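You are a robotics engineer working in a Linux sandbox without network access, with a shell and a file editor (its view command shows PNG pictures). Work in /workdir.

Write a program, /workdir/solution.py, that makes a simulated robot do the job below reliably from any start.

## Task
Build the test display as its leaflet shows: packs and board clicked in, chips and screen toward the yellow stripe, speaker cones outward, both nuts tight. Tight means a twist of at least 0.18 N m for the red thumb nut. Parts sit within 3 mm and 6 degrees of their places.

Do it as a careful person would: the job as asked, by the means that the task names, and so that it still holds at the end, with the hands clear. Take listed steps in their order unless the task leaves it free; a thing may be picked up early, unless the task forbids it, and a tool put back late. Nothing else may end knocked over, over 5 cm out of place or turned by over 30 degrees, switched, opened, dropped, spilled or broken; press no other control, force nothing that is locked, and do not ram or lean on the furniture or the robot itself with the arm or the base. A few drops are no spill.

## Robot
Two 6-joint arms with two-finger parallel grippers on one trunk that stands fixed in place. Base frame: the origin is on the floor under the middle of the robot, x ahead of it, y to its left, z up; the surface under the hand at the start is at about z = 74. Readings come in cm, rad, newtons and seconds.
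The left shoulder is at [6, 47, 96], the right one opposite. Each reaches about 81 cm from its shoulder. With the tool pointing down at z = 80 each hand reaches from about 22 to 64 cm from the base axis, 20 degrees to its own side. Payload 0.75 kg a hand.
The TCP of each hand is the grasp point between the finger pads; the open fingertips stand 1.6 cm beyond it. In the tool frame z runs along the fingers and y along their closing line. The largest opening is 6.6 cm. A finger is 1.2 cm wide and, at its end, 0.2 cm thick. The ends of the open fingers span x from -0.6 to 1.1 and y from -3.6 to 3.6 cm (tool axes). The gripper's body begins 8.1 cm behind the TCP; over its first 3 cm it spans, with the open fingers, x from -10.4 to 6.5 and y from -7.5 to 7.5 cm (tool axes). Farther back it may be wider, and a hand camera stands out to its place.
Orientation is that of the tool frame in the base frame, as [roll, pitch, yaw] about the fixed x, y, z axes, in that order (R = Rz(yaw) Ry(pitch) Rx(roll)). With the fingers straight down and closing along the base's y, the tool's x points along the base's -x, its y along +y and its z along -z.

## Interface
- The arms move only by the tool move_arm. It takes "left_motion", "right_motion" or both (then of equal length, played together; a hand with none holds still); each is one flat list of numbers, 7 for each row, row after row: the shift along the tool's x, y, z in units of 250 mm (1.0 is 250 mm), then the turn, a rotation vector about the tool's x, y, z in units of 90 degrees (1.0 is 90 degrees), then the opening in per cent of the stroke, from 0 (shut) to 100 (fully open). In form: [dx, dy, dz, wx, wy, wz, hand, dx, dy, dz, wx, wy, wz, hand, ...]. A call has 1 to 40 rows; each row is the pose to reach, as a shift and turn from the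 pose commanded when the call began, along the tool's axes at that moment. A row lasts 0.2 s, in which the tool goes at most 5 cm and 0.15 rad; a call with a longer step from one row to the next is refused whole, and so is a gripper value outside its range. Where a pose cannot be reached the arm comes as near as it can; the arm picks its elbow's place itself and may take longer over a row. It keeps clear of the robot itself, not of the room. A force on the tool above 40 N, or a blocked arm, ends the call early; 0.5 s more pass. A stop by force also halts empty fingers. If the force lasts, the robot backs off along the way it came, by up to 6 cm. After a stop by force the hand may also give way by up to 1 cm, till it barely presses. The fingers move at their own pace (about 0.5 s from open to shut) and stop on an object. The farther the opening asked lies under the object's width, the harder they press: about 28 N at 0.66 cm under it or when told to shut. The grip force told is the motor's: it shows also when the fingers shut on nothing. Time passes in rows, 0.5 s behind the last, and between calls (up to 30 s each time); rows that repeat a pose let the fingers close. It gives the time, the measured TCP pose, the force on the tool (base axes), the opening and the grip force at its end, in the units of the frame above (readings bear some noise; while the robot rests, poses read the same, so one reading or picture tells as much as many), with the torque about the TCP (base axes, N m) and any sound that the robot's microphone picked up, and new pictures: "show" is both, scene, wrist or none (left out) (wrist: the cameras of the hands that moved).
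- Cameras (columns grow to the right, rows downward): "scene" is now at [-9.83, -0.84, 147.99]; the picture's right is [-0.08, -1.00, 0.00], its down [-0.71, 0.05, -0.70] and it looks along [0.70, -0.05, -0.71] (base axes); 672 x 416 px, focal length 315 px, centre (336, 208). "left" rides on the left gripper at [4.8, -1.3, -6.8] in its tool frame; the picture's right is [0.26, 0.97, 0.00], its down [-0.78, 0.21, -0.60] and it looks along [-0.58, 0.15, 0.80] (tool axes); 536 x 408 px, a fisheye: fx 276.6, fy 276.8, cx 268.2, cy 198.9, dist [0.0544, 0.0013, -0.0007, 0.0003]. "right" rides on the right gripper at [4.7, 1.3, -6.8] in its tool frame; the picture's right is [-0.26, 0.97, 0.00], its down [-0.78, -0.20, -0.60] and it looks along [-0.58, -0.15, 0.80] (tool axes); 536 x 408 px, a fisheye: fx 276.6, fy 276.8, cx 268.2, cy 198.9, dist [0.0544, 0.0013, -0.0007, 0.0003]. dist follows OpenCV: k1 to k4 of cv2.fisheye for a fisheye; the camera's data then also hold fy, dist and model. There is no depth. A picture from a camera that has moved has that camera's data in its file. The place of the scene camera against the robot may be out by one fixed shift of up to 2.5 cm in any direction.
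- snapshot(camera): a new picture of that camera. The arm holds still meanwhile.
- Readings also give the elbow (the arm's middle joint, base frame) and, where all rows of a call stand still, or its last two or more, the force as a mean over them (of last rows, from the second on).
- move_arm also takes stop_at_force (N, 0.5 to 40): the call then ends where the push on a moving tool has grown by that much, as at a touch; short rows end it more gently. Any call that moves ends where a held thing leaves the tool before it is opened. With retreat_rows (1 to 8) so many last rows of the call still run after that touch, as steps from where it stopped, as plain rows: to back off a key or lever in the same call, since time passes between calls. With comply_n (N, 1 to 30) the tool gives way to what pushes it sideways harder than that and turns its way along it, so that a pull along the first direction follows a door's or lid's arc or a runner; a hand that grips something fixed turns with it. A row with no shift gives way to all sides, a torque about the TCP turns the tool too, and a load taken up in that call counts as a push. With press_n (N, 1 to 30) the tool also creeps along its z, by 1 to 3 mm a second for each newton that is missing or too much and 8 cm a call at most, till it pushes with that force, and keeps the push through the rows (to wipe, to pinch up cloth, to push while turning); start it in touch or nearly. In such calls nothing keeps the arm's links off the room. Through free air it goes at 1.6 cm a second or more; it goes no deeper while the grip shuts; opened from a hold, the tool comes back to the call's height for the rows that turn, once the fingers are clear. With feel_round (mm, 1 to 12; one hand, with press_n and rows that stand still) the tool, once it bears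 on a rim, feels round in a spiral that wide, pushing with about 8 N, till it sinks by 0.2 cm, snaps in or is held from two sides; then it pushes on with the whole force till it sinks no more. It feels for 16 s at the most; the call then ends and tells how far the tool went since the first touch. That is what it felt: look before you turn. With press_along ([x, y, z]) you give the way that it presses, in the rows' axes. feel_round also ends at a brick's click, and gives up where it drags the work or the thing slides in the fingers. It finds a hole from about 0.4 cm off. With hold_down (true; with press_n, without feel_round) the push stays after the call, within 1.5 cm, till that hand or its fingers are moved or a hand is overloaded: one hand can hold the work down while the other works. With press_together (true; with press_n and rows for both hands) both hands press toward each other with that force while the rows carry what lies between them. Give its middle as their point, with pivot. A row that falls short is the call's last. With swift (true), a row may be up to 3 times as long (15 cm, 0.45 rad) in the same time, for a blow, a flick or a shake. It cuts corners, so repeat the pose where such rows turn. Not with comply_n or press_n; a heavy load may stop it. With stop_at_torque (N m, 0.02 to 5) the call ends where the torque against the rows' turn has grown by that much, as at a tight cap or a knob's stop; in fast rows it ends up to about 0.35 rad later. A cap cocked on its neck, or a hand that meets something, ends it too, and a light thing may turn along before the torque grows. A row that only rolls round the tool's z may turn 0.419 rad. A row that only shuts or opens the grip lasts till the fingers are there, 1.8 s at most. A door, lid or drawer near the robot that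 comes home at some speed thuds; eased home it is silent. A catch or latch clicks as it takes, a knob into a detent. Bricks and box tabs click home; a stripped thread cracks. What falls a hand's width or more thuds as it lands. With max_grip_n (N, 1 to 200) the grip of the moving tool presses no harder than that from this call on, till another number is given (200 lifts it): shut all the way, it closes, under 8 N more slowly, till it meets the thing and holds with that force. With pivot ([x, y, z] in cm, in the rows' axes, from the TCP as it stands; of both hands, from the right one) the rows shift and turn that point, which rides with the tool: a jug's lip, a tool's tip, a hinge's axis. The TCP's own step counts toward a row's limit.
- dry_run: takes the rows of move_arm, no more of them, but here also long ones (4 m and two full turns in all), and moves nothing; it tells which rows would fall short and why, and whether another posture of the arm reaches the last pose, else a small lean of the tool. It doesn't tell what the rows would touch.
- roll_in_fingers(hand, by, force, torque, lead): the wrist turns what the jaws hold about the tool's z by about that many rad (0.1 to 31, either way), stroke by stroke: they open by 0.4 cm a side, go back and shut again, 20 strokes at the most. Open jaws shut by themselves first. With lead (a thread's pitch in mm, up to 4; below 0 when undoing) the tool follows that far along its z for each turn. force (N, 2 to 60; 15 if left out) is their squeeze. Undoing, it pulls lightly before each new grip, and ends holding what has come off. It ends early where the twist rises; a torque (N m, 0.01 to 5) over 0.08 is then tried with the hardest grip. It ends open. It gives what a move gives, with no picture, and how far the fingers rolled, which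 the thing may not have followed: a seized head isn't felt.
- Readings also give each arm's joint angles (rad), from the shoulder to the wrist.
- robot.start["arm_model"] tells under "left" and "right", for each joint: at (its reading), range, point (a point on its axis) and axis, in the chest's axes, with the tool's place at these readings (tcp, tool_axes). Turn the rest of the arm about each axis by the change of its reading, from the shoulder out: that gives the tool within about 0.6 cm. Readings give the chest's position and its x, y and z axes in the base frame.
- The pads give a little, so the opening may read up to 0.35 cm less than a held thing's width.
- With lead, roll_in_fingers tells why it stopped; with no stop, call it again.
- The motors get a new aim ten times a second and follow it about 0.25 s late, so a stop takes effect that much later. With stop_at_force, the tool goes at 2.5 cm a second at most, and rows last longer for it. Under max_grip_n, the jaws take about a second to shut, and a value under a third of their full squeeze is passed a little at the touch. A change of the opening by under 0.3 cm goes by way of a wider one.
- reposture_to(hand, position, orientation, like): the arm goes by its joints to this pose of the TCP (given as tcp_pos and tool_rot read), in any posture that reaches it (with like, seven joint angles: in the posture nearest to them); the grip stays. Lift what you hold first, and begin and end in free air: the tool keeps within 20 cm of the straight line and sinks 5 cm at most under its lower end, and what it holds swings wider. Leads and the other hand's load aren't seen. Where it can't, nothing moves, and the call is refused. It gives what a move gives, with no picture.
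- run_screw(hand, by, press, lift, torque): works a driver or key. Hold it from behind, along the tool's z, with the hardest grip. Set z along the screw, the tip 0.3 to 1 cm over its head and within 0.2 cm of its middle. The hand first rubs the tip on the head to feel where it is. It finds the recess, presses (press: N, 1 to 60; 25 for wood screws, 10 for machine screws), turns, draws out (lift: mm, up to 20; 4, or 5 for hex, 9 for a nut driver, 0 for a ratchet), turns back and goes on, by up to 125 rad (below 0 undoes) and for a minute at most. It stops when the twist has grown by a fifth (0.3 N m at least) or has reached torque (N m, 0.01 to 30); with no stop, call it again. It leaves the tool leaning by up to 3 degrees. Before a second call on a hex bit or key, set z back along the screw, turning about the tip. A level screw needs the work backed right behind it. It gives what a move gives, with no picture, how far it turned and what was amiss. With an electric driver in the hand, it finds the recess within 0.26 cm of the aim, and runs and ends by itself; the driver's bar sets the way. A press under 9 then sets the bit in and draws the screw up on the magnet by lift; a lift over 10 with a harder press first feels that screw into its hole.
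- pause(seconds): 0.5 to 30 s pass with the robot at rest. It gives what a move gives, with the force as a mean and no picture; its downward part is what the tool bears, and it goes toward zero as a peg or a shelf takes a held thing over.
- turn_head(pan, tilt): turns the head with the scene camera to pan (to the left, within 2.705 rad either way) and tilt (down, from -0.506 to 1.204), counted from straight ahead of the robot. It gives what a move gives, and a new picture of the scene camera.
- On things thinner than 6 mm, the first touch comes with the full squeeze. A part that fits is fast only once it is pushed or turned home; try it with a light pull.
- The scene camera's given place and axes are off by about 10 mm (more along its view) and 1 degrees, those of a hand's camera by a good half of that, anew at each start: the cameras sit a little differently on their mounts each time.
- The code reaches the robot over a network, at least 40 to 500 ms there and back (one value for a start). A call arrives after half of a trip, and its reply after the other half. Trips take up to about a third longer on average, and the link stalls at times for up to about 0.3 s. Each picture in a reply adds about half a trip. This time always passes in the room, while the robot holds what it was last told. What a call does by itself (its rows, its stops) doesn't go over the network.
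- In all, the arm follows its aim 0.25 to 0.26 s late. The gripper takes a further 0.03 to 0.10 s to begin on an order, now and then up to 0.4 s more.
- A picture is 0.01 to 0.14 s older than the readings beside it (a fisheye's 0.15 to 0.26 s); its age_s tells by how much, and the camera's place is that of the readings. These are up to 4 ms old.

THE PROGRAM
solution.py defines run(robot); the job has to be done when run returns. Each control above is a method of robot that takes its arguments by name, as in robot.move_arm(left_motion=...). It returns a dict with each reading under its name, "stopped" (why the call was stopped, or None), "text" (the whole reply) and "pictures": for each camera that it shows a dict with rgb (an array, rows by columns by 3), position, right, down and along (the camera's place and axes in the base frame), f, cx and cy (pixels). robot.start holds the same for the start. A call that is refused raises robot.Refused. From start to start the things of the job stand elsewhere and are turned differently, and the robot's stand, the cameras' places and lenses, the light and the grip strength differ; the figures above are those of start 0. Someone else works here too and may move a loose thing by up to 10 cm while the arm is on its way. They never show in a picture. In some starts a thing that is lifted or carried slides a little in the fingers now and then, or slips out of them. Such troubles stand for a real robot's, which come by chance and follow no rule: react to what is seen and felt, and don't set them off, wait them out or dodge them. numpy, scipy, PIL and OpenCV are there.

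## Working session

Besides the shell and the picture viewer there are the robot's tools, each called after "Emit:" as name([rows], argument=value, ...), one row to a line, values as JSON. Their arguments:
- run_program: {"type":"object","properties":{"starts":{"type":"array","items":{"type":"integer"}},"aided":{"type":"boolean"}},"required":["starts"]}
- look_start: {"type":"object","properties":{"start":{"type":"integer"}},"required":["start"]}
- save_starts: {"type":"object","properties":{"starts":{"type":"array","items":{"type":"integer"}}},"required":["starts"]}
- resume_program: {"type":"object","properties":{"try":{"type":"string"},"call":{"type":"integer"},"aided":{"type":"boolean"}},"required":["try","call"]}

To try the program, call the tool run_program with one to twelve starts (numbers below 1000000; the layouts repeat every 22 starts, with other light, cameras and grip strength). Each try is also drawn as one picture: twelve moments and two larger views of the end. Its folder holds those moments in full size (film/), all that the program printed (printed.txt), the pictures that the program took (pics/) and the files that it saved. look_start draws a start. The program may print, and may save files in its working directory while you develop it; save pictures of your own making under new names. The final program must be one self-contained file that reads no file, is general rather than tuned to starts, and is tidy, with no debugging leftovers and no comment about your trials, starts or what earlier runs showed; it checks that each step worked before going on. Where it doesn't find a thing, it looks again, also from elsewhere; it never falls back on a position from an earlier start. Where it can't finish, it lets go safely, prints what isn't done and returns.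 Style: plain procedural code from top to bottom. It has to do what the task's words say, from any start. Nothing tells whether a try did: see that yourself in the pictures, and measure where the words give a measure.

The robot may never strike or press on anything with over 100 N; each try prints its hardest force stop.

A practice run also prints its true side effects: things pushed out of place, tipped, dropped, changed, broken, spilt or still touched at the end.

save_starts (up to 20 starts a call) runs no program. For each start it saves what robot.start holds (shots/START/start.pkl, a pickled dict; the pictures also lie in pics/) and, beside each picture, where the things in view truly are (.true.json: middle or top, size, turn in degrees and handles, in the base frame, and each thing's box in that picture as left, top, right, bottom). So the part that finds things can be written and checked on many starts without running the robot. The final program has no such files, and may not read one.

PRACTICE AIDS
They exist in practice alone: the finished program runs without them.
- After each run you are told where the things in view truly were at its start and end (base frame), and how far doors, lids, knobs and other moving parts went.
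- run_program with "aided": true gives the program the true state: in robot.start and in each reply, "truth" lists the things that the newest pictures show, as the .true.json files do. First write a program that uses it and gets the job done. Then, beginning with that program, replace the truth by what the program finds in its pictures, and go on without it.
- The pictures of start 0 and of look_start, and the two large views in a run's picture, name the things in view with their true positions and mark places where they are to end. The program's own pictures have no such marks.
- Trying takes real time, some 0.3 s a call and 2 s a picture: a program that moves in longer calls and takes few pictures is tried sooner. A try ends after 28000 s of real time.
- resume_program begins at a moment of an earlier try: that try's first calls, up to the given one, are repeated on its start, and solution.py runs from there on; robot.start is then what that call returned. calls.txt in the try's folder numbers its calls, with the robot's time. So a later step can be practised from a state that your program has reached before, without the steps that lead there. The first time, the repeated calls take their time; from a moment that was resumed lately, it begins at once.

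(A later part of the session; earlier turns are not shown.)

```bash
cd /workdir && cat src/a_geom.py src/b_solid.py src/c_parts.py
```

```text
"""Builds the test display: packs, board, posts, speaker plates, back wall, screen, lid, nuts."""
import functools
import itertools
from types import SimpleNamespace as Record

import cv2
import numpy as np
from scipy.spatial import ConvexHull
from scipy.spatial.transform import Rotation

# ----------------------------------------------------------------------------------------------
# Poses: 4 x 4 matrices, lengths in cm, angles in rad
# ----------------------------------------------------------------------------------------------
DEG = np.pi / 180
EX, EY, EZ = np.eye(3)


def rot(vector):
    return cv2.Rodrigues(np.asarray(vector, float).reshape(3))[0]


def rotvec(R):
    return Rotation.from_matrix(R[:3, :3]).as_rotvec()


def pose(p=(0, 0, 0), R=None):
    T = np.eye(4)
    T[:3, 3] = p
    if R is not None:
        T[:3, :3] = R
    return T


def shift(x=0.0, y=0.0, z=0.0):
    return pose((x, y, z))


def turn(axis, angle):
    return pose(R=rot(np.asarray(axis, float) * angle))


def inv(T):
    return np.linalg.inv(T)


def apply(T, points):
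    return np.asarray(points, float) @ T[:3, :3].T + T[:3, 3]


def nudge(T, step):
    """T shifted by step[:3] and turned by step[3:] about its own origin, both in the outer axes."""
    return pose(T[:3, 3] + step[:3], rot(step[3:]) @ T[:3, :3])


def gap(A, B):
    """The step that nudges A to B."""
    return np.r_[B[:3, 3] - A[:3, 3], rotvec(B[:3, :3] @ A[:3, :3].T)]


def blend(A, B, share):
    return nudge(A, gap(A, B) * share)


def norm(v):
    return float(np.linalg.norm(v))


def unit(v):
    v = np.asarray(v, float)
    return v / np.maximum(np.linalg.norm(v, axis=-1, keepdims=True), 1e-12)


def wrap(angle, period=2 * np.pi):
    return (angle + period / 2) % period - period / 2


def heading(T):
    """The turn of a pose about the vertical, read from its y axis."""
    return float(np.arctan2(-T[0, 1], T[1, 1]))


def lean(T):
    return float(np.arccos(np.clip(T[2, 2], -1, 1)))


# ----------------------------------------------------------------------------------------------
# Arm kinematics. Joints: waist, shoulder, elbow, forearm roll, wrist pitch, wrist roll
# ----------------------------------------------------------------------------------------------
HANDS = ("left", "right")
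SIDE = {"left": -1.0, "right": 1.0}
SHOULDER = {"left": np.array([6.01, 47.0, 96.01]), "right": np.array([6.01, -47.0, 96.01])}
UPPER_ARM, FOREARM, HAND_LENGTH, ELBOW_BEND = 30.58, 30.0, 19.97, 0.196
JOINT_LOW = np.array([-3.05, -1.81, 0.035, -3.05, -1.83, -3.05])
JOINT_HIGH = np.array([3.05, 1.22, 3.10, 3.05, 2.19, 3.05])
DOWN = np.diag([-1.0, 1.0, -1.0])


def forward(hand, q):
    """The tool's pose at joint angles q, and each joint's point and axis."""
    s = SIDE[hand]
    R0 = rot(EZ * s * q[0])
    elbow = SHOULDER[hand] + R0 @ rot(EY * (q[1] + ELBOW_BEND)) @ EZ * UPPER_ARM
    R2 = R0 @ rot(EY * (q[1] + q[2]))
    wrist = elbow + R2[:, 2] * FOREARM
    R3 = R2 @ rot(EZ * s * q[3])
    R = R3 @ rot(EY * q[4]) @ rot(EZ * s * q[5])
    points = np.array([SHOULDER[hand], SHOULDER[hand], elbow, wrist, wrist, wrist])
    axes = np.array([s * EZ, R0[:, 1], R0[:, 1], s * R2[:, 2], R3[:, 1], s * R[:, 2]])
    return pose(wrist + R[:, 2] * HAND_LENGTH, R), points, axes


def jacobian(hand, q):
    T, points, axes = forward(hand, q)
    return np.vstack([np.cross(axes, T[:3, 3] - points).T, axes.T])


def stretch(hand, T):
    """The distance from the shoulder to the wrist."""
    return norm(T[:3, 3] - T[:3, 2] * HAND_LENGTH - SHOULDER[hand])


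def inverse(hand, T):
    """Joint angles for a tool pose, elbow up; out of reach the arm is given stretched."""
    s = SIDE[hand]
    w = T[:3, 3] - T[:3, 2] * HAND_LENGTH - SHOULDER[hand]
    azimuth, d = np.arctan2(w[1], w[0]), norm(w)
    bend = np.arccos(np.clip((d * d - UPPER_ARM ** 2 - FOREARM ** 2) / (2 * UPPER_ARM * FOREARM), -1, 1))
    upper = np.arctan2(np.hypot(w[0], w[1]), w[2]) - np.arctan2(FOREARM * np.sin(bend),
                                                                UPPER_ARM + FOREARM * np.cos(bend))
    M = (rot(EZ * azimuth) @ rot(EY * (upper + bend))).T @ T[:3, :3]
    return np.array([s * azimuth, upper - ELBOW_BEND, bend + ELBOW_BEND, s * np.arctan2(M[1, 2], M[0, 2]),
                     np.arccos(np.clip(M[2, 2], -1, 1)), s * np.arctan2(M[2, 1], -M[2, 0])])


def read_pose(reply, hand):
    return pose(reply[hand + "_tcp_pos"], Rotation.from_euler("xyz", reply[hand + "_tool_rot"]).as_matrix())


# ----------------------------------------------------------------------------------------------
# Shapes made of convex solids
# ----------------------------------------------------------------------------------------------
def solid(points, colour, edged=True):
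    """The convex hull of the points, with its faces and edges."""
    points = np.asarray(points, float)
    hull = ConvexHull(points)
    planes, face = np.unique(np.round(hull.equations, 5) + 0.0, axis=0, return_inverse=True)
    face, edges = face.ravel(), []
    for i, corners in enumerate(hull.simplices):
        for k, j in enumerate(hull.neighbors[i]):
            if edged and j > i and face[i] != face[j]:
                a, b = np.delete(corners, k)
                edges.append(np.r_[points[a], points[b], planes[face[i], :3], planes[face[j], :3]])
    return Record(points=points, planes=planes, edges=np.array(edges).reshape(-1, 12), colour=np.array(colour, float))


def box(xs, ys, zs, colour, edged=True):
    return solid(list(itertools.product(xs, ys, zs)), colour, edged)


def both(half, middle=0.0):
    return middle - half, middle + half


def disc(x, y, rings, colour, sides=12, edged=True):
    """A body of revolution about a vertical axis, from (radius, height) pairs."""
    turns = np.arange(sides) * 2 * np.pi / sides
    return solid([(x + r * np.cos(a), y + r * np.sin(a), z) for r, z in rings for a in turns], colour, edged)


def face_disc(y, z, radius, xs, colour, sides=24):
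    turns = np.arange(sides) * 2 * np.pi / sides
    return solid([(x, y + radius * np.cos(a), z + radius * np.sin(a)) for x in xs for a in turns], colour)


def frame(xs, ys, inner_xs, inner_ys, zs, colour):
    return [box((xs[0], inner_xs[0]), ys, zs, colour), box((inner_xs[1], xs[1]), ys, zs, colour),
            box(inner_xs, (ys[0], inner_ys[0]), zs, colour), box(inner_xs, (inner_ys[1], ys[1]), zs, colour)]


def pocketed(xs, ys, zs, pockets, colour):
    """A plate with rectangular pockets (xs, ys) right through it, cut into strips."""
    cuts, solids = sorted({*ys, *(y for _, pys in pockets for y in pys)}), []
    for y0, y1 in zip(cuts, cuts[1:]):
        inside = sorted(pxs for pxs, pys in pockets if pys[0] <= y0 and y1 <= pys[1])
        stops = [xs[0], *(x for pxs in inside for x in pxs), xs[1]]
        solids += [box(stops[i:i + 2], (y0, y1), zs, colour) for i in range(0, len(stops), 2)]
    return solids


def rounded(xs, ys, radius, zs, colour):
    cuts = ((0, radius), (0.3 * radius, 0.3 * radius), (radius, 0))
    return solid([(x + sx * a, y + sy * b, z) for x, sx in zip(xs, (1, -1)) for y, sy in zip(ys, (1, -1))
                  for a, b in cuts for z in zs], colour)


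def edge_points(solids, spacing):
    edges = np.vstack([s.edges for s in solids])
    return np.vstack([np.linspace(e[:3], e[3:6], int(norm(e[3:6] - e[:3]) / spacing) + 2) for e in edges])


def shape(solids, bulk=None):
    """A shape as it looks (solids) and as the hands must keep clear of it (bulk: boxes, or its whole outline)."""
    points = np.vstack([s.points for s in solids])
    low, high = points.min(0), points.max(0)
    bulk = np.array([np.c_[low, high]] if bulk is None else bulk, float)
    return Record(solids=solids, low=low, high=high, middle=(low + high) / 2, radius=norm(high - low) / 2,
                  edges=np.vstack([s.edges for s in solids]), bulk=bulk,
                  outline=edge_points([box(*b, (0, 0, 0)) for b in bulk], 0.4))


def thing(name, form, T, home=None):
    """home: the rack, tray or base that the thing stands in."""
    return Record(name=name, shape=form, T=T, home=home)


def among(item, things):
    return any(item is other for other in things)


def middle(item):
    return apply(item.T, item.shape.middle)


def carry_along(group, T):
    """Puts the group's first thing at T; the others keep their places on it."""
    move = T @ inv(group[0].T)
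    for item in group:
        item.T = move @ item.T


def cast(origin, rays, things):
    """What the rays meet first: distance, index of the thing, colour and normal of the face."""
    nearness, owner = np.zeros(len(rays)), np.full(len(rays), -1)
    colour, normal = np.zeros((len(rays), 3)), np.zeros((len(rays), 3))
    for index, item in enumerate(things):
        R, form = item.T[:3, :3], item.shape
        eye, local = (origin - item.T[:3, 3]) @ R, rays @ R
        local[np.abs(local) < 1e-9] = 1e-9
        low, high = (form.low - 1e-3 - eye) / local, (form.high + 1e-3 - eye) / local
        far = np.maximum(low, high).min(1)
        chosen = np.flatnonzero((np.minimum(low, high).max(1) < far) & (far > 0))
        if not len(chosen):
            continue
        local = local[chosen].T
        for s in form.solids:
            height = s.planes[:, :3] @ eye + s.planes[:, 3]
            front = height > 0
            if not front.any():
                continue
            closeness = (s.planes[:, :3] / -np.where(np.abs(height) < 1e-9, -1e-9, height)[:, None]) @ local
            entry = closeness[front].min(0)
            hit = np.flatnonzero(entry > np.maximum(closeness[~front].max(0, initial=0), nearness[chosen]))
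            if len(hit):
                at = chosen[hit]
                nearness[at], owner[at], colour[at] = entry[hit], index, s.colour
                normal[at] = s.planes[front, :3][closeness[front][:, hit].argmin(0)] @ R.T
    return 1 / np.maximum(nearness, 1e-4), owner, colour, normal



# ----------------------------------------------------------------------------------------------
# The kit. Each frame has its origin under the middle, x toward the back and y along the length
# ----------------------------------------------------------------------------------------------
GREY, DARK, SLATE, BLACK = (172, 172, 178), (70, 70, 72), (55, 55, 58), (22, 22, 24)
WHITE, CREAM, ALU, STEEL = (225, 222, 205), (225, 218, 198), (190, 190, 188), (150, 150, 150)
YELLOW, GOLD, ORANGE, RED = (225, 190, 50), (230, 190, 110), (200, 130, 30), (205, 45, 40)
GREEN, TEAL, BLUE, NAVY, SKY = (40, 95, 45), (30, 140, 145), (40, 90, 200), (20, 60, 110), (150, 185, 215)
TABLE_TOP = 74.0
RODS = [(a * 3.0, b * 6.8) for a in (1, -1) for b in (1, -1)]
ROD_TOP = 11.6


def base_shape():
    pockets = [(both(1.03, x), both(1.03, y)) for x, y in RODS] + [(both(1.03, 1.1), both(1.93, y)) for y in both(2.6)]
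    solids = [box(both(5), both(8.8), (0, 1.2), DARK), box((-4.78, -4.17), both(5.43), (1.7, 1.71), YELLOW),
              box(both(0.11, -1.4), both(3), (1.7, 2.33), DARK)]
    solids += pocketed(both(4.9), both(8.7), (1.2, 1.696), pockets, DARK)
    solids += pocketed(both(4.9), both(8.7), (1.696, 1.7), pockets, GREY)
    solids += frame(both(0.4, -1.4), both(3.32), both(0.11, -1.4), both(3), (1.7, 2.38), WHITE)
    solids += [box(both(0.3, 1.1), both(0.25, y + k), (1.2, 1.25), GOLD) for y in both(2.6) for k in (-1, 0, 1)]
    solids += [disc(x, y, [(0.24, 1.2), (0.24, ROD_TOP - 0.3), (0.12, ROD_TOP)], STEEL) for x, y in RODS]
    return shape(solids, [(both(5), both(8.8), (0, 1.7)), (both(0.4, -1.4), both(3.3), (1.7, 2.4))]
                 + [(both(0.22, x), both(0.22, y), (1.7, ROD_TOP)) for x, y in RODS])


def pack_shape():
    cuts = [(a, b, z) for a, b in ((0, 0.15), (0.15, 0), (0.045, 0.045)) for z in (0.9, 6.45)]
    cuts += [(0.045, 0.15, 6.555), (0.15, 0.045, 6.555), (0.15, 0.15, 6.6)]
    body = solid([(sx * (1 - a), sy * (1.89 - b), z) for sx in (-1, 1) for sy in (-1, 1) for a, b, z in cuts], BLUE)
    return shape([body, box(both(1), both(1.9), (0, 0.9), SLATE), box(both(1.01), both(1.3), (3.03, 5.07), WHITE)])


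def board_shape():
    return shape([box(both(0.06), both(4.2), (0.65, 6.4), GREEN), box(both(0.06), both(2.95), (0, 0.65), GOLD),
                  box((-0.3, 0), both(1.2), (2.7, 5), SLATE), box((-0.3, 0), (-3.17, -2.19), (3.68, 4.66), SLATE)])


def post_shape():
    corners = [box((a * 0.32, a * 0.99), (b * 0.32, b * 0.99), (0, 8.5), ALU) for a in (-1, 1) for b in (-1, 1)]
    return shape(corners + [box(both(0.52), both(0.52), (0, 8.5), ALU), disc(0, 0, [(0.26, -0.005), (0.26, 8.505)], DARK)])


def speaker_shape():
    return shape([box(both(0.26), both(2.45), (0, 7.9), RED), face_disc(0, 4.45, 1.76, (-0.29, 0), SLATE),
                  face_disc(0, 4.45, 0.98, (0, 0.93), ALU)],
                 [(both(0.27), both(2.45), (0, 7.9)), ((0, 0.93), both(1), both(1, 4.45))])


def wall_shape():
    return shape([box(both(0.26), both(6.23), (0, 7.9), TEAL)]
                 + [box(both(0.27), both(0.15, k * 0.697), (1.8, 6.2), SLATE) for k in range(-6, 7)])


def screen_shape():
    return shape([box(both(0.26), both(6.25), (0, 7.9), SLATE), box((-0.27, 0), both(5.56), (0.55, 7.36), NAVY),
                  box((0, 0.27), both(5.63), (0.4, 7.56), CREAM), box((0, 0.28), both(1.46), (0.5, 2.57), ORANGE)])


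def lid_shape():
    solids = [box(both(4.2), both(8), (0, 0.42), YELLOW), box(both(0.65), both(3.75), (1.9, 2.35), YELLOW)]
    solids += [box(both(0.65), (s * 2.65, s * 3.75), (0.42, 1.9), YELLOW) for s in (-1, 1)]
    solids += [disc(x, y, [(0.27, -0.005), (0.27, 0.425)], (120, 95, 30)) for x, y in RODS]
    return shape(solids, [(both(4.2), both(8), (0, 0.42)), (both(0.65), both(3.75), (0.42, 2.4))])


def nut_shape():
    return shape([disc(0, 0, [(1.31, 0.3), (1.31, 1.5)], RED, 24), disc(0, 0, [(0.5, 0), (0.5, 0.3)], RED),
                  disc(0, 0, [(0.25, -0.005), (0.25, 1.505)], (60, 20, 20))],
                 [(both(a), both(b), (0, 1.5)) for a, b in ((1.28, 0.45), (0.45, 1.28), (0.98, 0.98))])


def rack_shape():
    slots = [(both(w, x), both(half, y), (0.6, 1.4)) for x, y, w, half in (
        (-10.5, 0, 0.6, 6.6), (-3.5, 0, 0.45, 3.3), (3.5, 4.1, 0.6, 2.8), (3.5, -4.1, 0.6, 2.8), (10.5, 0, 0.6, 6.6))]
    return shape([rounded(both(13), both(7.8), 0.6, (0, 0.6), CREAM)] + [box(*s, CREAM) for s in slots],
                 [(both(13), both(7.8), (0, 0.6))] + slots)


def tray_shape():
    rims = [s for y in both(3.6) for s in frame(both(1.3, -2.5), both(2.2, y), both(1.05, -2.5), both(1.95, y), (0.6, 1.1), CREAM)]
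    return shape([rounded(both(13), both(7), 0.6, (0, 0.6), CREAM)] + rims,
                 [(both(13), both(7), (0, 0.6))] + [np.c_[s.points.min(0), s.points.max(0)] for s in rims])


def finger_solid(side, width, levels):
    return solid([(x, side * (width / 2 + y), z) for xs, ys, z in levels for x in xs for y in ys], BLACK)


SHAPES = {"base": base_shape(), "pack": pack_shape(), "board": board_shape(), "post": post_shape(),
          "speaker": speaker_shape(), "wall": wall_shape(), "screen": screen_shape(), "lid": lid_shape(),
          "nut": nut_shape(), "rack": rack_shape(), "tray": tray_shape()}
# what the rack and the tray hold, and where
STOCK = {"rack": [("screen", -10.5, 0), ("board", -3.5, 0), ("speaker", 3.5, 4.1), ("speaker", 3.5, -4.1), ("wall", 10.5, 0)],
         "tray": [("post", x, y) for x in (5, 10.5) for y in (3.5, -3.5)]}
STOCK_LEVEL, LID_LEVEL = 0.6, 1.5
TABLE = shape([box((0, 90), (-90, 90), (70, TABLE_TOP), SKY, False)])
FINGER_TIP = [((-0.13, 0.88), (0, 0.14), 1.56), ((-1.41, 1.59), (0.35, 1.72), -2)]
FINGER_ROOT = [FINGER_TIP[1], ((-2.6, 2.2), (0.5, 3.2), -5.5), ((-2.4, 2.2), (0.5, 3.2), -8.1)]
FINGER_BULGE = [((1, 1.6), (0.35, 1.7), -1.8), ((1, 3.2), (0.5, 2.8), -4.3), ((1, 3.2), (0.5, 3.2), -6),
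                ((1, 2.5), (0.5, 3.2), -8.1)]
PAD = np.array([0.33, 0.0, 1.0])


@functools.cache
def finger_shapes(width):
    """The fingers' tips, whose outline is known well, and the rest of them."""
    tips = shape([finger_solid(s, width, FINGER_TIP) for s in (-1, 1)])
    tips.edges = tips.edges[np.maximum(tips.edges[:, 2], tips.edges[:, 5]) > 0]
    return tips, shape([finger_solid(s, width, levels) for s in (-1, 1) for levels in (FINGER_ROOT, FINGER_BULGE)])


@functools.cache
def hand_shape(hand, width):
    tips, roots = finger_shapes(width)
    body = [box(both(3.2), both(7.5), (-11.5, -8.1), BLACK), box((-10.4, 0), both(3), (-14, -9.3), BLACK),
            box((3.3, 6.5), both(1.5, SIDE[hand] * 1.3), (-10, -6), BLACK), box((-4, 4.5), both(4), (-24, -11), BLACK)]
    whole = shape(tips.solids + roots.solids + body)
    whole.outline = np.vstack([edge_points(tips.solids, 0.3), edge_points(roots.solids + body, 0.8)])
    return whole
```

```bash
cd /workdir && cat src/d_vision.py src/e_calib.py src/f_room.py
```

```text
# ----------------------------------------------------------------------------------------------
# Pictures, and fitting the shapes' edges to them
# ----------------------------------------------------------------------------------------------
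OPPONENT = np.float32([[0.5, 1.0, 0.5], [0.9, -1.0, 0.5], [0.2, 0.0, -1.0]])  # brightness, red, yellow
OPPONENT[:, 1:] *= 1.5
WHITENESS = 1.6


def make_view(picture):
    T = pose(picture["position"], np.column_stack([picture["right"], picture["down"], picture["along"]]))
    U, _, V = np.linalg.svd(T[:3, :3])
    T[:3, :3] = U @ V
    rgb = np.asarray(picture["rgb"], np.float32)
    return Record(T=T, rgb=rgb, light=cv2.GaussianBlur((rgb / 255) ** 2.2, (0, 0), 0.6), slopes={},
                  focal=np.array([picture["f"], picture.get("fy", picture["f"])]),
                  centre=np.array([picture["cx"], picture["cy"]]) - 0.5, dist=picture.get("dist"),
                  hands=[], table=thing("table", TABLE, np.eye(4)))


def bend(view, angle):
    a2, k = angle * angle, view.dist
    return angle * (1 + a2 * (k[0] + a2 * (k[1] + a2 * (k[2] + a2 * k[3]))))


def project(view, points):
    local = (np.asarray(points, float) - view.T[:3, 3]) @ view.T[:3, :3]
    if view.dist is None:
        return local[..., :2] / np.maximum(local[..., 2:], 1e-3) * view.focal + view.centre
    r = np.maximum(np.linalg.norm(local[..., :2], axis=-1, keepdims=True), 1e-9)
    return local[..., :2] / r * bend(view, np.minimum(np.arctan2(r, local[..., 2:]), 1.7)) * view.focal + view.centre


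def rays_of(view, pixels):
    xy = (np.asarray(pixels, float) - view.centre) / view.focal
    r = np.maximum(np.linalg.norm(xy, axis=-1, keepdims=True), 1e-9)
    angle = np.arctan(r) if view.dist is None else r
    if view.dist is not None:
        for _ in range(6):
            angle = angle * r / bend(view, angle)
    return np.concatenate([xy / r * np.sin(angle), np.cos(angle)], -1) @ view.T[:3, :3].T


def on_level(view, pixels, z):
    rays = rays_of(view, pixels)
    return view.T[:3, 3] + rays * (z - view.T[2, 3]) / np.minimum(rays[..., 2:], -1e-3)


def in_picture(view, pixels, margin=4):
    height, width = view.rgb.shape[:2]
    inside = (pixels.min(-1) > margin) & (pixels[..., 0] < width - margin) & (pixels[..., 1] < height - margin)
    return inside & (np.linalg.norm(pixels - view.centre, axis=-1) < (1e4 if view.dist is None else 315))


def pixel_values(image, pixels):
    flat = pixels.reshape(-1, 2).astype(np.float32)
    flat = np.vstack([flat, np.zeros((-len(flat) % 512, 2), np.float32)]).reshape(-1, 512, 2)
    values = cv2.remap(image, flat, None, cv2.INTER_LINEAR, borderMode=cv2.BORDER_REPLICATE)
    return values.reshape(flat.shape[0] * 512, -1)[:pixels.size // 2].reshape(*pixels.shape[:-1], -1)


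def pixel_shifts(view, points):
    """How each point's pixel moves as the point moves: N x 2 x 3."""
    here = project(view, points)
    return here, np.stack([(project(view, points + e * 1e-3) - here) * 1e3 for e in np.eye(3)], -1)


def lit(colour, normal):
    return colour * (0.66 + 0.34 * np.maximum(normal[:, 2:], 0) + 0.12 * np.minimum(normal[:, 2:], 0))


def edge_marks(view, wanted, others, spacing=4.0):
    """Points on the visible edges of the wanted things, with the step in colour expected across each."""
    eye, parts = view.T[:3, 3], []
    for index, item in enumerate(wanted):
        edges = item.shape.edges
        sight = apply(inv(item.T), eye) - edges[:, :3]
        first, second = (sight * edges[:, 6:9]).sum(1) > 0, (sight * edges[:, 9:]).sum(1) > 0
        edges = edges[(first != second) | (first & ((edges[:, 6:9] * edges[:, 9:]).sum(1) < 0.8))]
        ends = project(view, apply(item.T, edges[:, :6].reshape(-1, 2, 3)))
        length = np.minimum(np.linalg.norm(ends[:, 1] - ends[:, 0], axis=1), 600) / spacing
        count = np.floor(length + (np.arange(len(edges)) * 0.618) % 1).astype(int)
        which = np.repeat(np.arange(len(edges)), count)
        share = (np.arange(len(which)) - np.repeat(np.cumsum(count) - count, count) + 0.5) / count[which]
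        along = edges[which, 3:6] - edges[which, :3]
        local = edges[which, :3] + along * share[:, None]
        parts.append((np.full(len(which), index), local, apply(item.T, local), unit(along) @ item.T[:3, :3].T))
    owner, local, points, along = (np.concatenate(p) for p in zip(*parts))
    pixels, shifts = pixel_shifts(view, points)
    keep = in_picture(view, pixels)
    owner, local, points, along, pixels, shifts = (a[keep] for a in (owner, local, points, along, pixels, shifts))
    across = unit(np.einsum("nij,nj->ni", shifts, along))[:, ::-1] * [1, -1]
    sides = np.array([-0.5, 0.5, -1.8, 1.8])[:, None, None]
    distance, hit, colour, normal = cast(eye, rays_of(view, pixels + sides * across).reshape(-1, 3), wanted + others)
    shade = (lit(colour, normal) @ OPPONENT).reshape(4, -1, 3)
    level = shade[..., 0].mean(0) / WHITENESS + 30
    distance, hit, normal = distance.reshape(4, -1), hit.reshape(4, -1), normal.reshape(4, -1, 3)
    behind = distance - np.linalg.norm(points - eye, axis=1)
    seen = ((hit[:2] == owner) & (np.abs(behind[:2]) < 0.3)).any(0) & (behind[:2].min(0) > -0.4)
    seen &= ~((hit[2:] != owner) & (behind[2:] < -0.6)).any(0)
    step = (shade[1] + shade[3] - shade[0] - shade[2]) / 2 / level[:, None]
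    size = np.linalg.norm(step, axis=1)
    crease = ((normal[0] * normal[1]).sum(1) < 0.8) | (np.abs(behind[0] - behind[1]) > 1.0)
    sure = (np.linalg.norm(shade[1] - shade[0], axis=1) > 0.2 * level) & (size > 0.2)
    keep = seen & (sure | crease)
    weight = np.where(sure, np.clip(size * 1.6, 0.5, 1.0), 0.35)
    return Record(owner=owner[keep], local=local[keep], across=across[keep], step=unit(step[keep]), sure=sure[keep],
                  weight=weight[keep])


def strength(slope, step, sure):
    """How well a slope in colour (last axis) tells of the expected edge, from 0 to 1."""
    size = np.sqrt((slope * slope).sum(-1)) + 1e-6
    agreed = np.maximum((slope * step).sum(-1), 0)
    value = np.where(sure, agreed * agreed / size, size)
    return value, value * value / (value * value + 0.05 ** 2)


def slope_image(view, blur):
    if blur not in view.slopes:
        image = cv2.GaussianBlur(view.rgb @ OPPONENT, (0, 0), blur)
        level = (image[..., :1] / WHITENESS + 25) / (blur / 1.3)
        view.slopes[blur] = np.concatenate([np.gradient(image, axis=1) / level, np.gradient(image, axis=0) / level],
                                           2).reshape(-1, 6)
    return view.slopes[blur]


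def freedom(slide, twist, axes=None):
    """How far a pose may be off: one column for each way, shifts in cm and turns in degrees about the axes."""
    axes = np.eye(3) if axes is None else axes[:3, :3]
    columns = np.kron(np.eye(2), axes) * np.r_[np.broadcast_to(slide, 3), np.broadcast_to(twist, 3) * DEG]
    return columns[:, np.abs(columns).sum(0) > 0]


def mark_points(wanted, marks):
    frames = np.array([item.T for item in wanted])[marks.owner]
    return np.einsum("nij,nj->ni", frames[:, :3, :3], marks.local) + frames[:, :3, 3]


def some_marks(marks, count):
    return np.unique(np.linspace(0, len(marks.owner) - 1, count).astype(int))


def edge_score(view, pixels, marks, pick, blur):
    """How well the picked marks lie on edges, for each of many sets of their pixels."""
    height, width = view.rgb.shape[:2]
    spots = np.rint(pixels).astype(int)
    slopes = slope_image(view, blur)[np.clip(spots[..., 1], 0, height - 1) * width + np.clip(spots[..., 0], 0, width - 1)]
    across = marks.across[pick].astype(np.float32)
    slope = slopes[..., :3] * across[:, :1] + slopes[..., 3:] * across[:, 1:]
    return strength(slope * 0.6, marks.step[pick].astype(np.float32), marks.sure[pick])[1] @ marks.weight[pick] / marks.weight[pick].sum()


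def sweep(view, wanted, others, shifts, blur):
    """How well the things would fit the picture at each of the shifts."""
    marks = edge_marks(view, wanted, others)
    if len(marks.owner) < 8:
        return np.zeros(len(shifts))
    pick = some_marks(marks, 140)
    return edge_score(view, project(view, mark_points(wanted, marks)[pick] + shifts[:, None]), marks, pick, blur)


def hunt(view, pixels, motion, marks, count):
    """Searches the likely values for the few that lay the marks on edges."""
    pick = some_marks(marks, 260)
    pixels, motion, weight = pixels[pick], motion[pick], marks.weight[pick] / marks.weight[pick].sum()
    rows = np.einsum("ni,nik->nk", marks.across[pick], motion)
    power, ways = np.linalg.eigh(rows.T @ (rows * weight[:, None]))
    power = np.sqrt(np.maximum(power, 1e-9))
    dice = np.random.default_rng(0)

    def rate(values, blur):
        spots = pixels + (values @ motion.reshape(-1, len(power)).T).reshape(len(values), -1, 2)
        return edge_score(view, spots, marks, pick, blur) - 0.006 * (values * values).sum(1)

    tries = int(np.clip(np.prod(np.maximum(power / 1.2, 1)) * 3, 100, 2500))
    values = np.vstack([np.zeros(len(power)), (dice.normal(size=(tries, len(power))) * 1.2 * (power > 1.2)) @ ways.T])
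    for blur, keep, reach in ((3.0, 6 * count, 3.0), (3.0, 4 * count, 2.0), (2.0, 3 * count, 1.5), (2.0, count, 0.0)):
        order = np.argsort(-np.concatenate([rate(v, blur) for v in np.array_split(values, len(values) // 300 + 1)]))
        places, best = values[order] @ ways * power, []
        free = np.ones(len(order), bool)
        while len(best) < keep and free.any():
            best.append(np.argmax(free))
            free &= np.linalg.norm(places - places[best[-1]], axis=1) > 3.0
        values = values[order[best]]
        if reach:
            jitter = dice.normal(size=(20, len(values), len(power))) * np.minimum(0.6 * reach / power, 0.5) @ ways.T
            values = np.vstack([values, (values + jitter).reshape(-1, len(power))])
    return values


def snap(view, pixels, motion, marks, values, reaches):
    """Moves the values till the marks lie on the nearest fitting edges; also gives each mark's quality."""
    offsets = np.arange(-7, 7.1, 0.5)
    along = marks.across[:, ::-1] * [1, -1]
    line = pixels[:, None] + offsets[:, None] * marks.across[:, None]
    light = sum(pixel_values(view.light, line + k * along[:, None]) for k in (-1.2, 0, 1.2)) / 3
    profile = 255 * light ** 0.4545 @ OPPONENT
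    slope = profile[:, 2:] - profile[:, :-2]
    level = (profile[:, 2:, 0] + profile[:, :-2, 0]) / 2 / WHITENESS + 25
    value, _ = strength(255 * (light[:, 2:] - light[:, :-2]) @ OPPONENT, marks.step[:, None], marks.sure[:, None])
    _, score = strength(slope / level[..., None], marks.step[:, None], marks.sure[:, None])
    before, here, after = value[:, :-2], value[:, 1:-1], value[:, 2:]
    score = score[:, 1:-1] * ((here >= before) & (here > after))
    spots = offsets[2:-2] + 0.25 * np.clip((after - before) / np.maximum(2 * here - before - after, 1e-6), -1, 1)
    rows, change = np.einsum("ni,nik->nk", marks.across, motion), np.zeros(len(values))
    for reach in reaches:
        pull = score * np.exp(-0.5 * ((spots - (rows @ change)[:, None]) / reach) ** 2)
        best = pull.argmax(1)[:, None]
        weight = np.take_along_axis(pull, best, 1)[:, 0] * marks.weight / max(reach, 1.0) ** 2
        information = rows.T @ (rows * weight[:, None]) + np.eye(len(values))
        change = np.linalg.solve(information, rows.T @ (weight * np.take_along_axis(spots, best, 1)[:, 0]) - values)
    quality = (score * np.exp(-0.5 * (spots - (rows @ change)[:, None]) ** 2)).max(1)
    return values + change, quality, information


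def fit(view, wanted, others, ways, pivot, riders=(), search=4):
    """Moves the wanted things and their riders together, turning about the pivot, till their edges lie on the picture's."""
    starts = [(item, item.T) for item in [*wanted, *riders]]

    def displace(values):
        step = ways @ values
        for item, T in starts:
            item.T = pose(pivot + step[:3], rot(step[3:])) @ pose(-pivot) @ T

    def motion():
        points = mark_points(wanted, marks)
        pixels, shifts = pixel_shifts(view, points)
        return pixels, np.concatenate([shifts, np.cross((points - pivot)[:, None], shifts)], 2) @ ways

    values = np.zeros(ways.shape[1])
    nothing = Record(score=0.0, count=0.0, values=values, spread=np.eye(len(values)))
    marks, rated = edge_marks(view, wanted, others), []
    if len(marks.owner) < 8:
        return nothing
    for values in hunt(view, *motion(), marks, search):
        for reaches in ((3, 3, 2, 2), (2, 1.5, 1, 1)):
            displace(values)
            values, quality, _ = snap(view, *motion(), marks, values, reaches)
        rated.append((np.average(quality, weights=marks.weight) - 0.004 * values @ values, values))
    values = max(rated, key=lambda r: r[0])[1]
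    for reaches in ((2.5, 2, 1.5, 1), (1.2, 1, 0.8, 0.8)):
        displace(values)
        marks = edge_marks(view, wanted, others, 3.0)
        if len(marks.owner) < 8:
            return nothing
        values, quality, information = snap(view, *motion(), marks, values, reaches)
    displace(values)
    return Record(score=float(np.average(quality, weights=marks.weight)), count=float(marks.weight.sum()), values=values,
                  spread=np.linalg.inv(information), marks=marks, quality=quality)


# ----------------------------------------------------------------------------------------------
# What is not known exactly, in one Kalman filter. For each arm: six joint offsets, a shift of the
# shoulder, the camera's mount, and an error of the present posture. Then the loose base's place on
# the table, and the pose of the part being worked on (in the hand's frame while it is held)
# ----------------------------------------------------------------------------------------------
POSTURE_DOUBT = np.r_[[0.07] * 3, [0.16 * DEG] * 3]
ARM_DOUBT = np.r_[np.array([2.0, 0.8, 0.8, 2.0, 2.0, 2.2]) * DEG, 1.5, 1.5, 0.5, [0.45] * 3, [0.45 * DEG] * 3, POSTURE_DOUBT]
SPAN = {"left": np.arange(0, 21), "right": np.arange(21, 42)}
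BASE, PART, UNKNOWNS = np.arange(42, 45), np.arange(45, 51), 51
ON_TABLE = np.eye(6)[:, [0, 1, 5]]


def make_arm(hand, reply):
    T = read_pose(reply, hand)
    q = inverse(hand, T)
    return Record(name=hand, errors=np.zeros(21), q=q, aim=q, play=np.zeros(6), load=np.zeros(6), opening=100.0,
                  width=reply[hand + "_gripper_width"], mount=inv(T) @ make_view(reply["pictures"][hand]).T,
                  held=None, grip=None)


def make_job(robot):
    return Record(robot=robot, arms={hand: make_arm(hand, robot.start) for hand in HANDS}, things=[], seated={},
                  doubt=np.diag(np.r_[ARM_DOUBT, ARM_DOUBT, np.zeros(9)] ** 2), base=None, part=None, back=200.0)


def other_arm(job, arm):
    return job.arms["left" if arm.name == "right" else "right"]


def holder_of(job, part):
    return next((arm for arm in job.arms.values() if arm.held is part), None)


def tool_at(arm, q, errors=None):
    errors = arm.errors if errors is None else errors
    return nudge(pose(errors[6:9]) @ forward(arm.name, q + errors[:6])[0], errors[15:])


def tool_of(arm):
    return tool_at(arm, arm.q)


def joints_for(arm, T):
    return inverse(arm.name, pose(-arm.errors[6:9]) @ nudge(T, -arm.errors[15:])) - arm.errors[:6]


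def mount_of(arm, errors=None):
    return nudge(arm.mount, (arm.errors if errors is None else errors)[9:15])


def loosen(job, span, ways, keep=1.0):
    """Adds to the doubt about some unknowns, keeping a share of what was known of them."""
    job.doubt[span] *= keep
    job.doubt[:, span] *= keep
    job.doubt[np.ix_(span, span)] += ways @ ways.T


def note_posture(job, arm, q):
    keep = np.exp(-norm(q - arm.q) / 0.9)
    arm.q, arm.errors = q, np.r_[arm.errors[:15], arm.errors[15:] * keep]
    loosen(job, SPAN[arm.name][15:], np.diag(POSTURE_DOUBT) * np.sqrt(1 - keep * keep), keep)
    if arm.held:
        arm.held.T = tool_of(arm) @ arm.grip


def jostle_base(job, slide, twist):
    loosen(job, BASE, np.diag([slide, slide, twist * DEG]))


def attend(job, part, ways, pivot=None):
    """Makes this the part being worked on; it may be off by the ways, turning about the pivot."""
    holder = holder_of(job, part)
    origin = (holder.grip if holder else part.T)[:3, 3]
    lever = np.zeros(3) if pivot is None else origin - pivot
    job.part = part
    loosen(job, PART, np.vstack([ways[:3] + np.cross(ways[3:].T, lever).T, ways[3:]]), 0.0)


def pose_if(job, item, step):
    """Where a thing or a hand would be if the unknowns were changed by the step."""
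    def tool(arm):
        return tool_at(arm, arm.q, arm.errors + step[SPAN[arm.name]])

    if item.name in HANDS:
        return tool(item)
    if item is job.base:
        return nudge(item.T, ON_TABLE @ step[BASE])
    holder = holder_of(job, item)
    return tool(holder) @ nudge(holder.grip, step[PART]) if holder else nudge(item.T, step[PART])


def doubt_in_view(job, arm, item):
    """How a thing's seeming pose in the arm's camera answers to the unknowns, and the ways in which it may be off."""
    def seen(step):
        return camera @ inv(pose_if(job, arm, step) @ mount_of(arm, arm.errors + step[SPAN[arm.name]])) @ pose_if(job, item, step)

    camera = tool_of(arm) @ mount_of(arm)
    here = seen(np.zeros(UNKNOWNS))
    response = np.array([gap(here, seen(step)) for step in np.eye(UNKNOWNS) * 1e-4]).T * 1e4
    return response, np.linalg.cholesky(response @ job.doubt @ response.T + np.diag([0.01] * 3 + [0.03 * DEG] * 3) ** 2)


def learn(job, response, ways, result, worth):
    """Updates the unknowns from a fit, which counts for so many independent marks at the most."""
    information, share = np.linalg.inv(result.spread), min(1.0, worth / result.count)
    spread = np.linalg.inv(share * information + (1 - share) * np.eye(6))
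    gain = job.doubt @ response.T @ np.linalg.inv(ways).T
    step = gain @ spread @ information @ result.values * share
    job.doubt = job.doubt - gain @ (np.eye(6) - spread) @ gain.T
    centre = pose(job.base.T[:3, 3])
    move = nudge(centre, ON_TABLE @ step[BASE]) @ inv(centre)
    for item in [job.base, *job.seated.values()]:
        item.T = move @ item.T
    if job.part and not holder_of(job, job.part):
        job.part.T = nudge(job.part.T, step[PART])
    for arm in job.arms.values():
        arm.errors = arm.errors + step[SPAN[arm.name]]
        if arm.held:
            arm.grip = nudge(arm.grip, step[PART])
            arm.held.T = tool_of(arm) @ arm.grip


# ----------------------------------------------------------------------------------------------
# Room: how near the hand and what it holds come to the things on the table
# ----------------------------------------------------------------------------------------------
def box_distance(points, form):
    over = np.maximum(form.bulk[:, None, :, 0] - points, points - form.bulk[:, None, :, 1])
    return float((np.linalg.norm(np.maximum(over, 0), axis=2) + np.minimum(over.max(2), 0)).min(initial=9.0))


def within(points, form, margin):
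    return points[((points > form.low - margin) & (points < form.high + margin)).all(1)]


def distance_between(a, b, far=3.0):
    """The least distance between two things, up to far; below 0 where they overlap."""
    least = far
    if norm(apply(a.T, a.shape.middle) - apply(b.T, b.shape.middle)) > a.shape.radius + b.shape.radius + far:
        return least
    for one, other in ((a, b), (b, a)):
        points = within(apply(inv(other.T) @ one.T, one.shape.outline), other.shape, far)
        if len(points) and other.name == "hand":
            least = min(least, *((points @ s.planes[:, :3].T + s.planes[:, 3]).max(1).min() for s in other.shape.solids))
        elif len(points):
            least = min(least, box_distance(points, other.shape))
    return least


def hand_thing(arm, T, width):
    return thing("hand", hand_shape(arm.name, round(min(width, 6.6) + 0.05, 1)), T)


def room_for(job, item, skip=(), far=3.0, arm=None):
    """How far a hand or a part stays from the table, the leaflets behind the work, the things and arm's other hand."""
    points = apply(item.T, item.shape.outline)
    height = points[:, 2] - TABLE_TOP
    least = min(far, height.min(), (job.back + 0.35 * height - points[:, 0]).min())
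    for other in job.things:
        if not any(other is s for s in skip) and not any(other is a.held for a in job.arms.values()):
            least = min(least, distance_between(item, other, far))
    if arm:
        other = other_arm(job, arm)
        least = min(least, distance_between(item, hand_thing(other, tool_of(other), other.width), far))
    return least


def strain(arm, T):
    """How awkward a tool pose is for the arm; infinite where it is out of reach."""
    q = joints_for(arm, T)
    bend = q[2] - ELBOW_BEND
    if bend < 0.3 or q[4] < 0.4 or abs(q[3]) > 1.45 or np.any(q < JOINT_LOW + 0.12) or np.any(q > JOINT_HIGH - 0.12):
        return np.inf
    return (max(0.85 - bend, 0) / 0.3) ** 2 + (max(0.8 - q[4], 0) / 0.4) ** 2 + (q[5] / 3) ** 2 * 0.5
```

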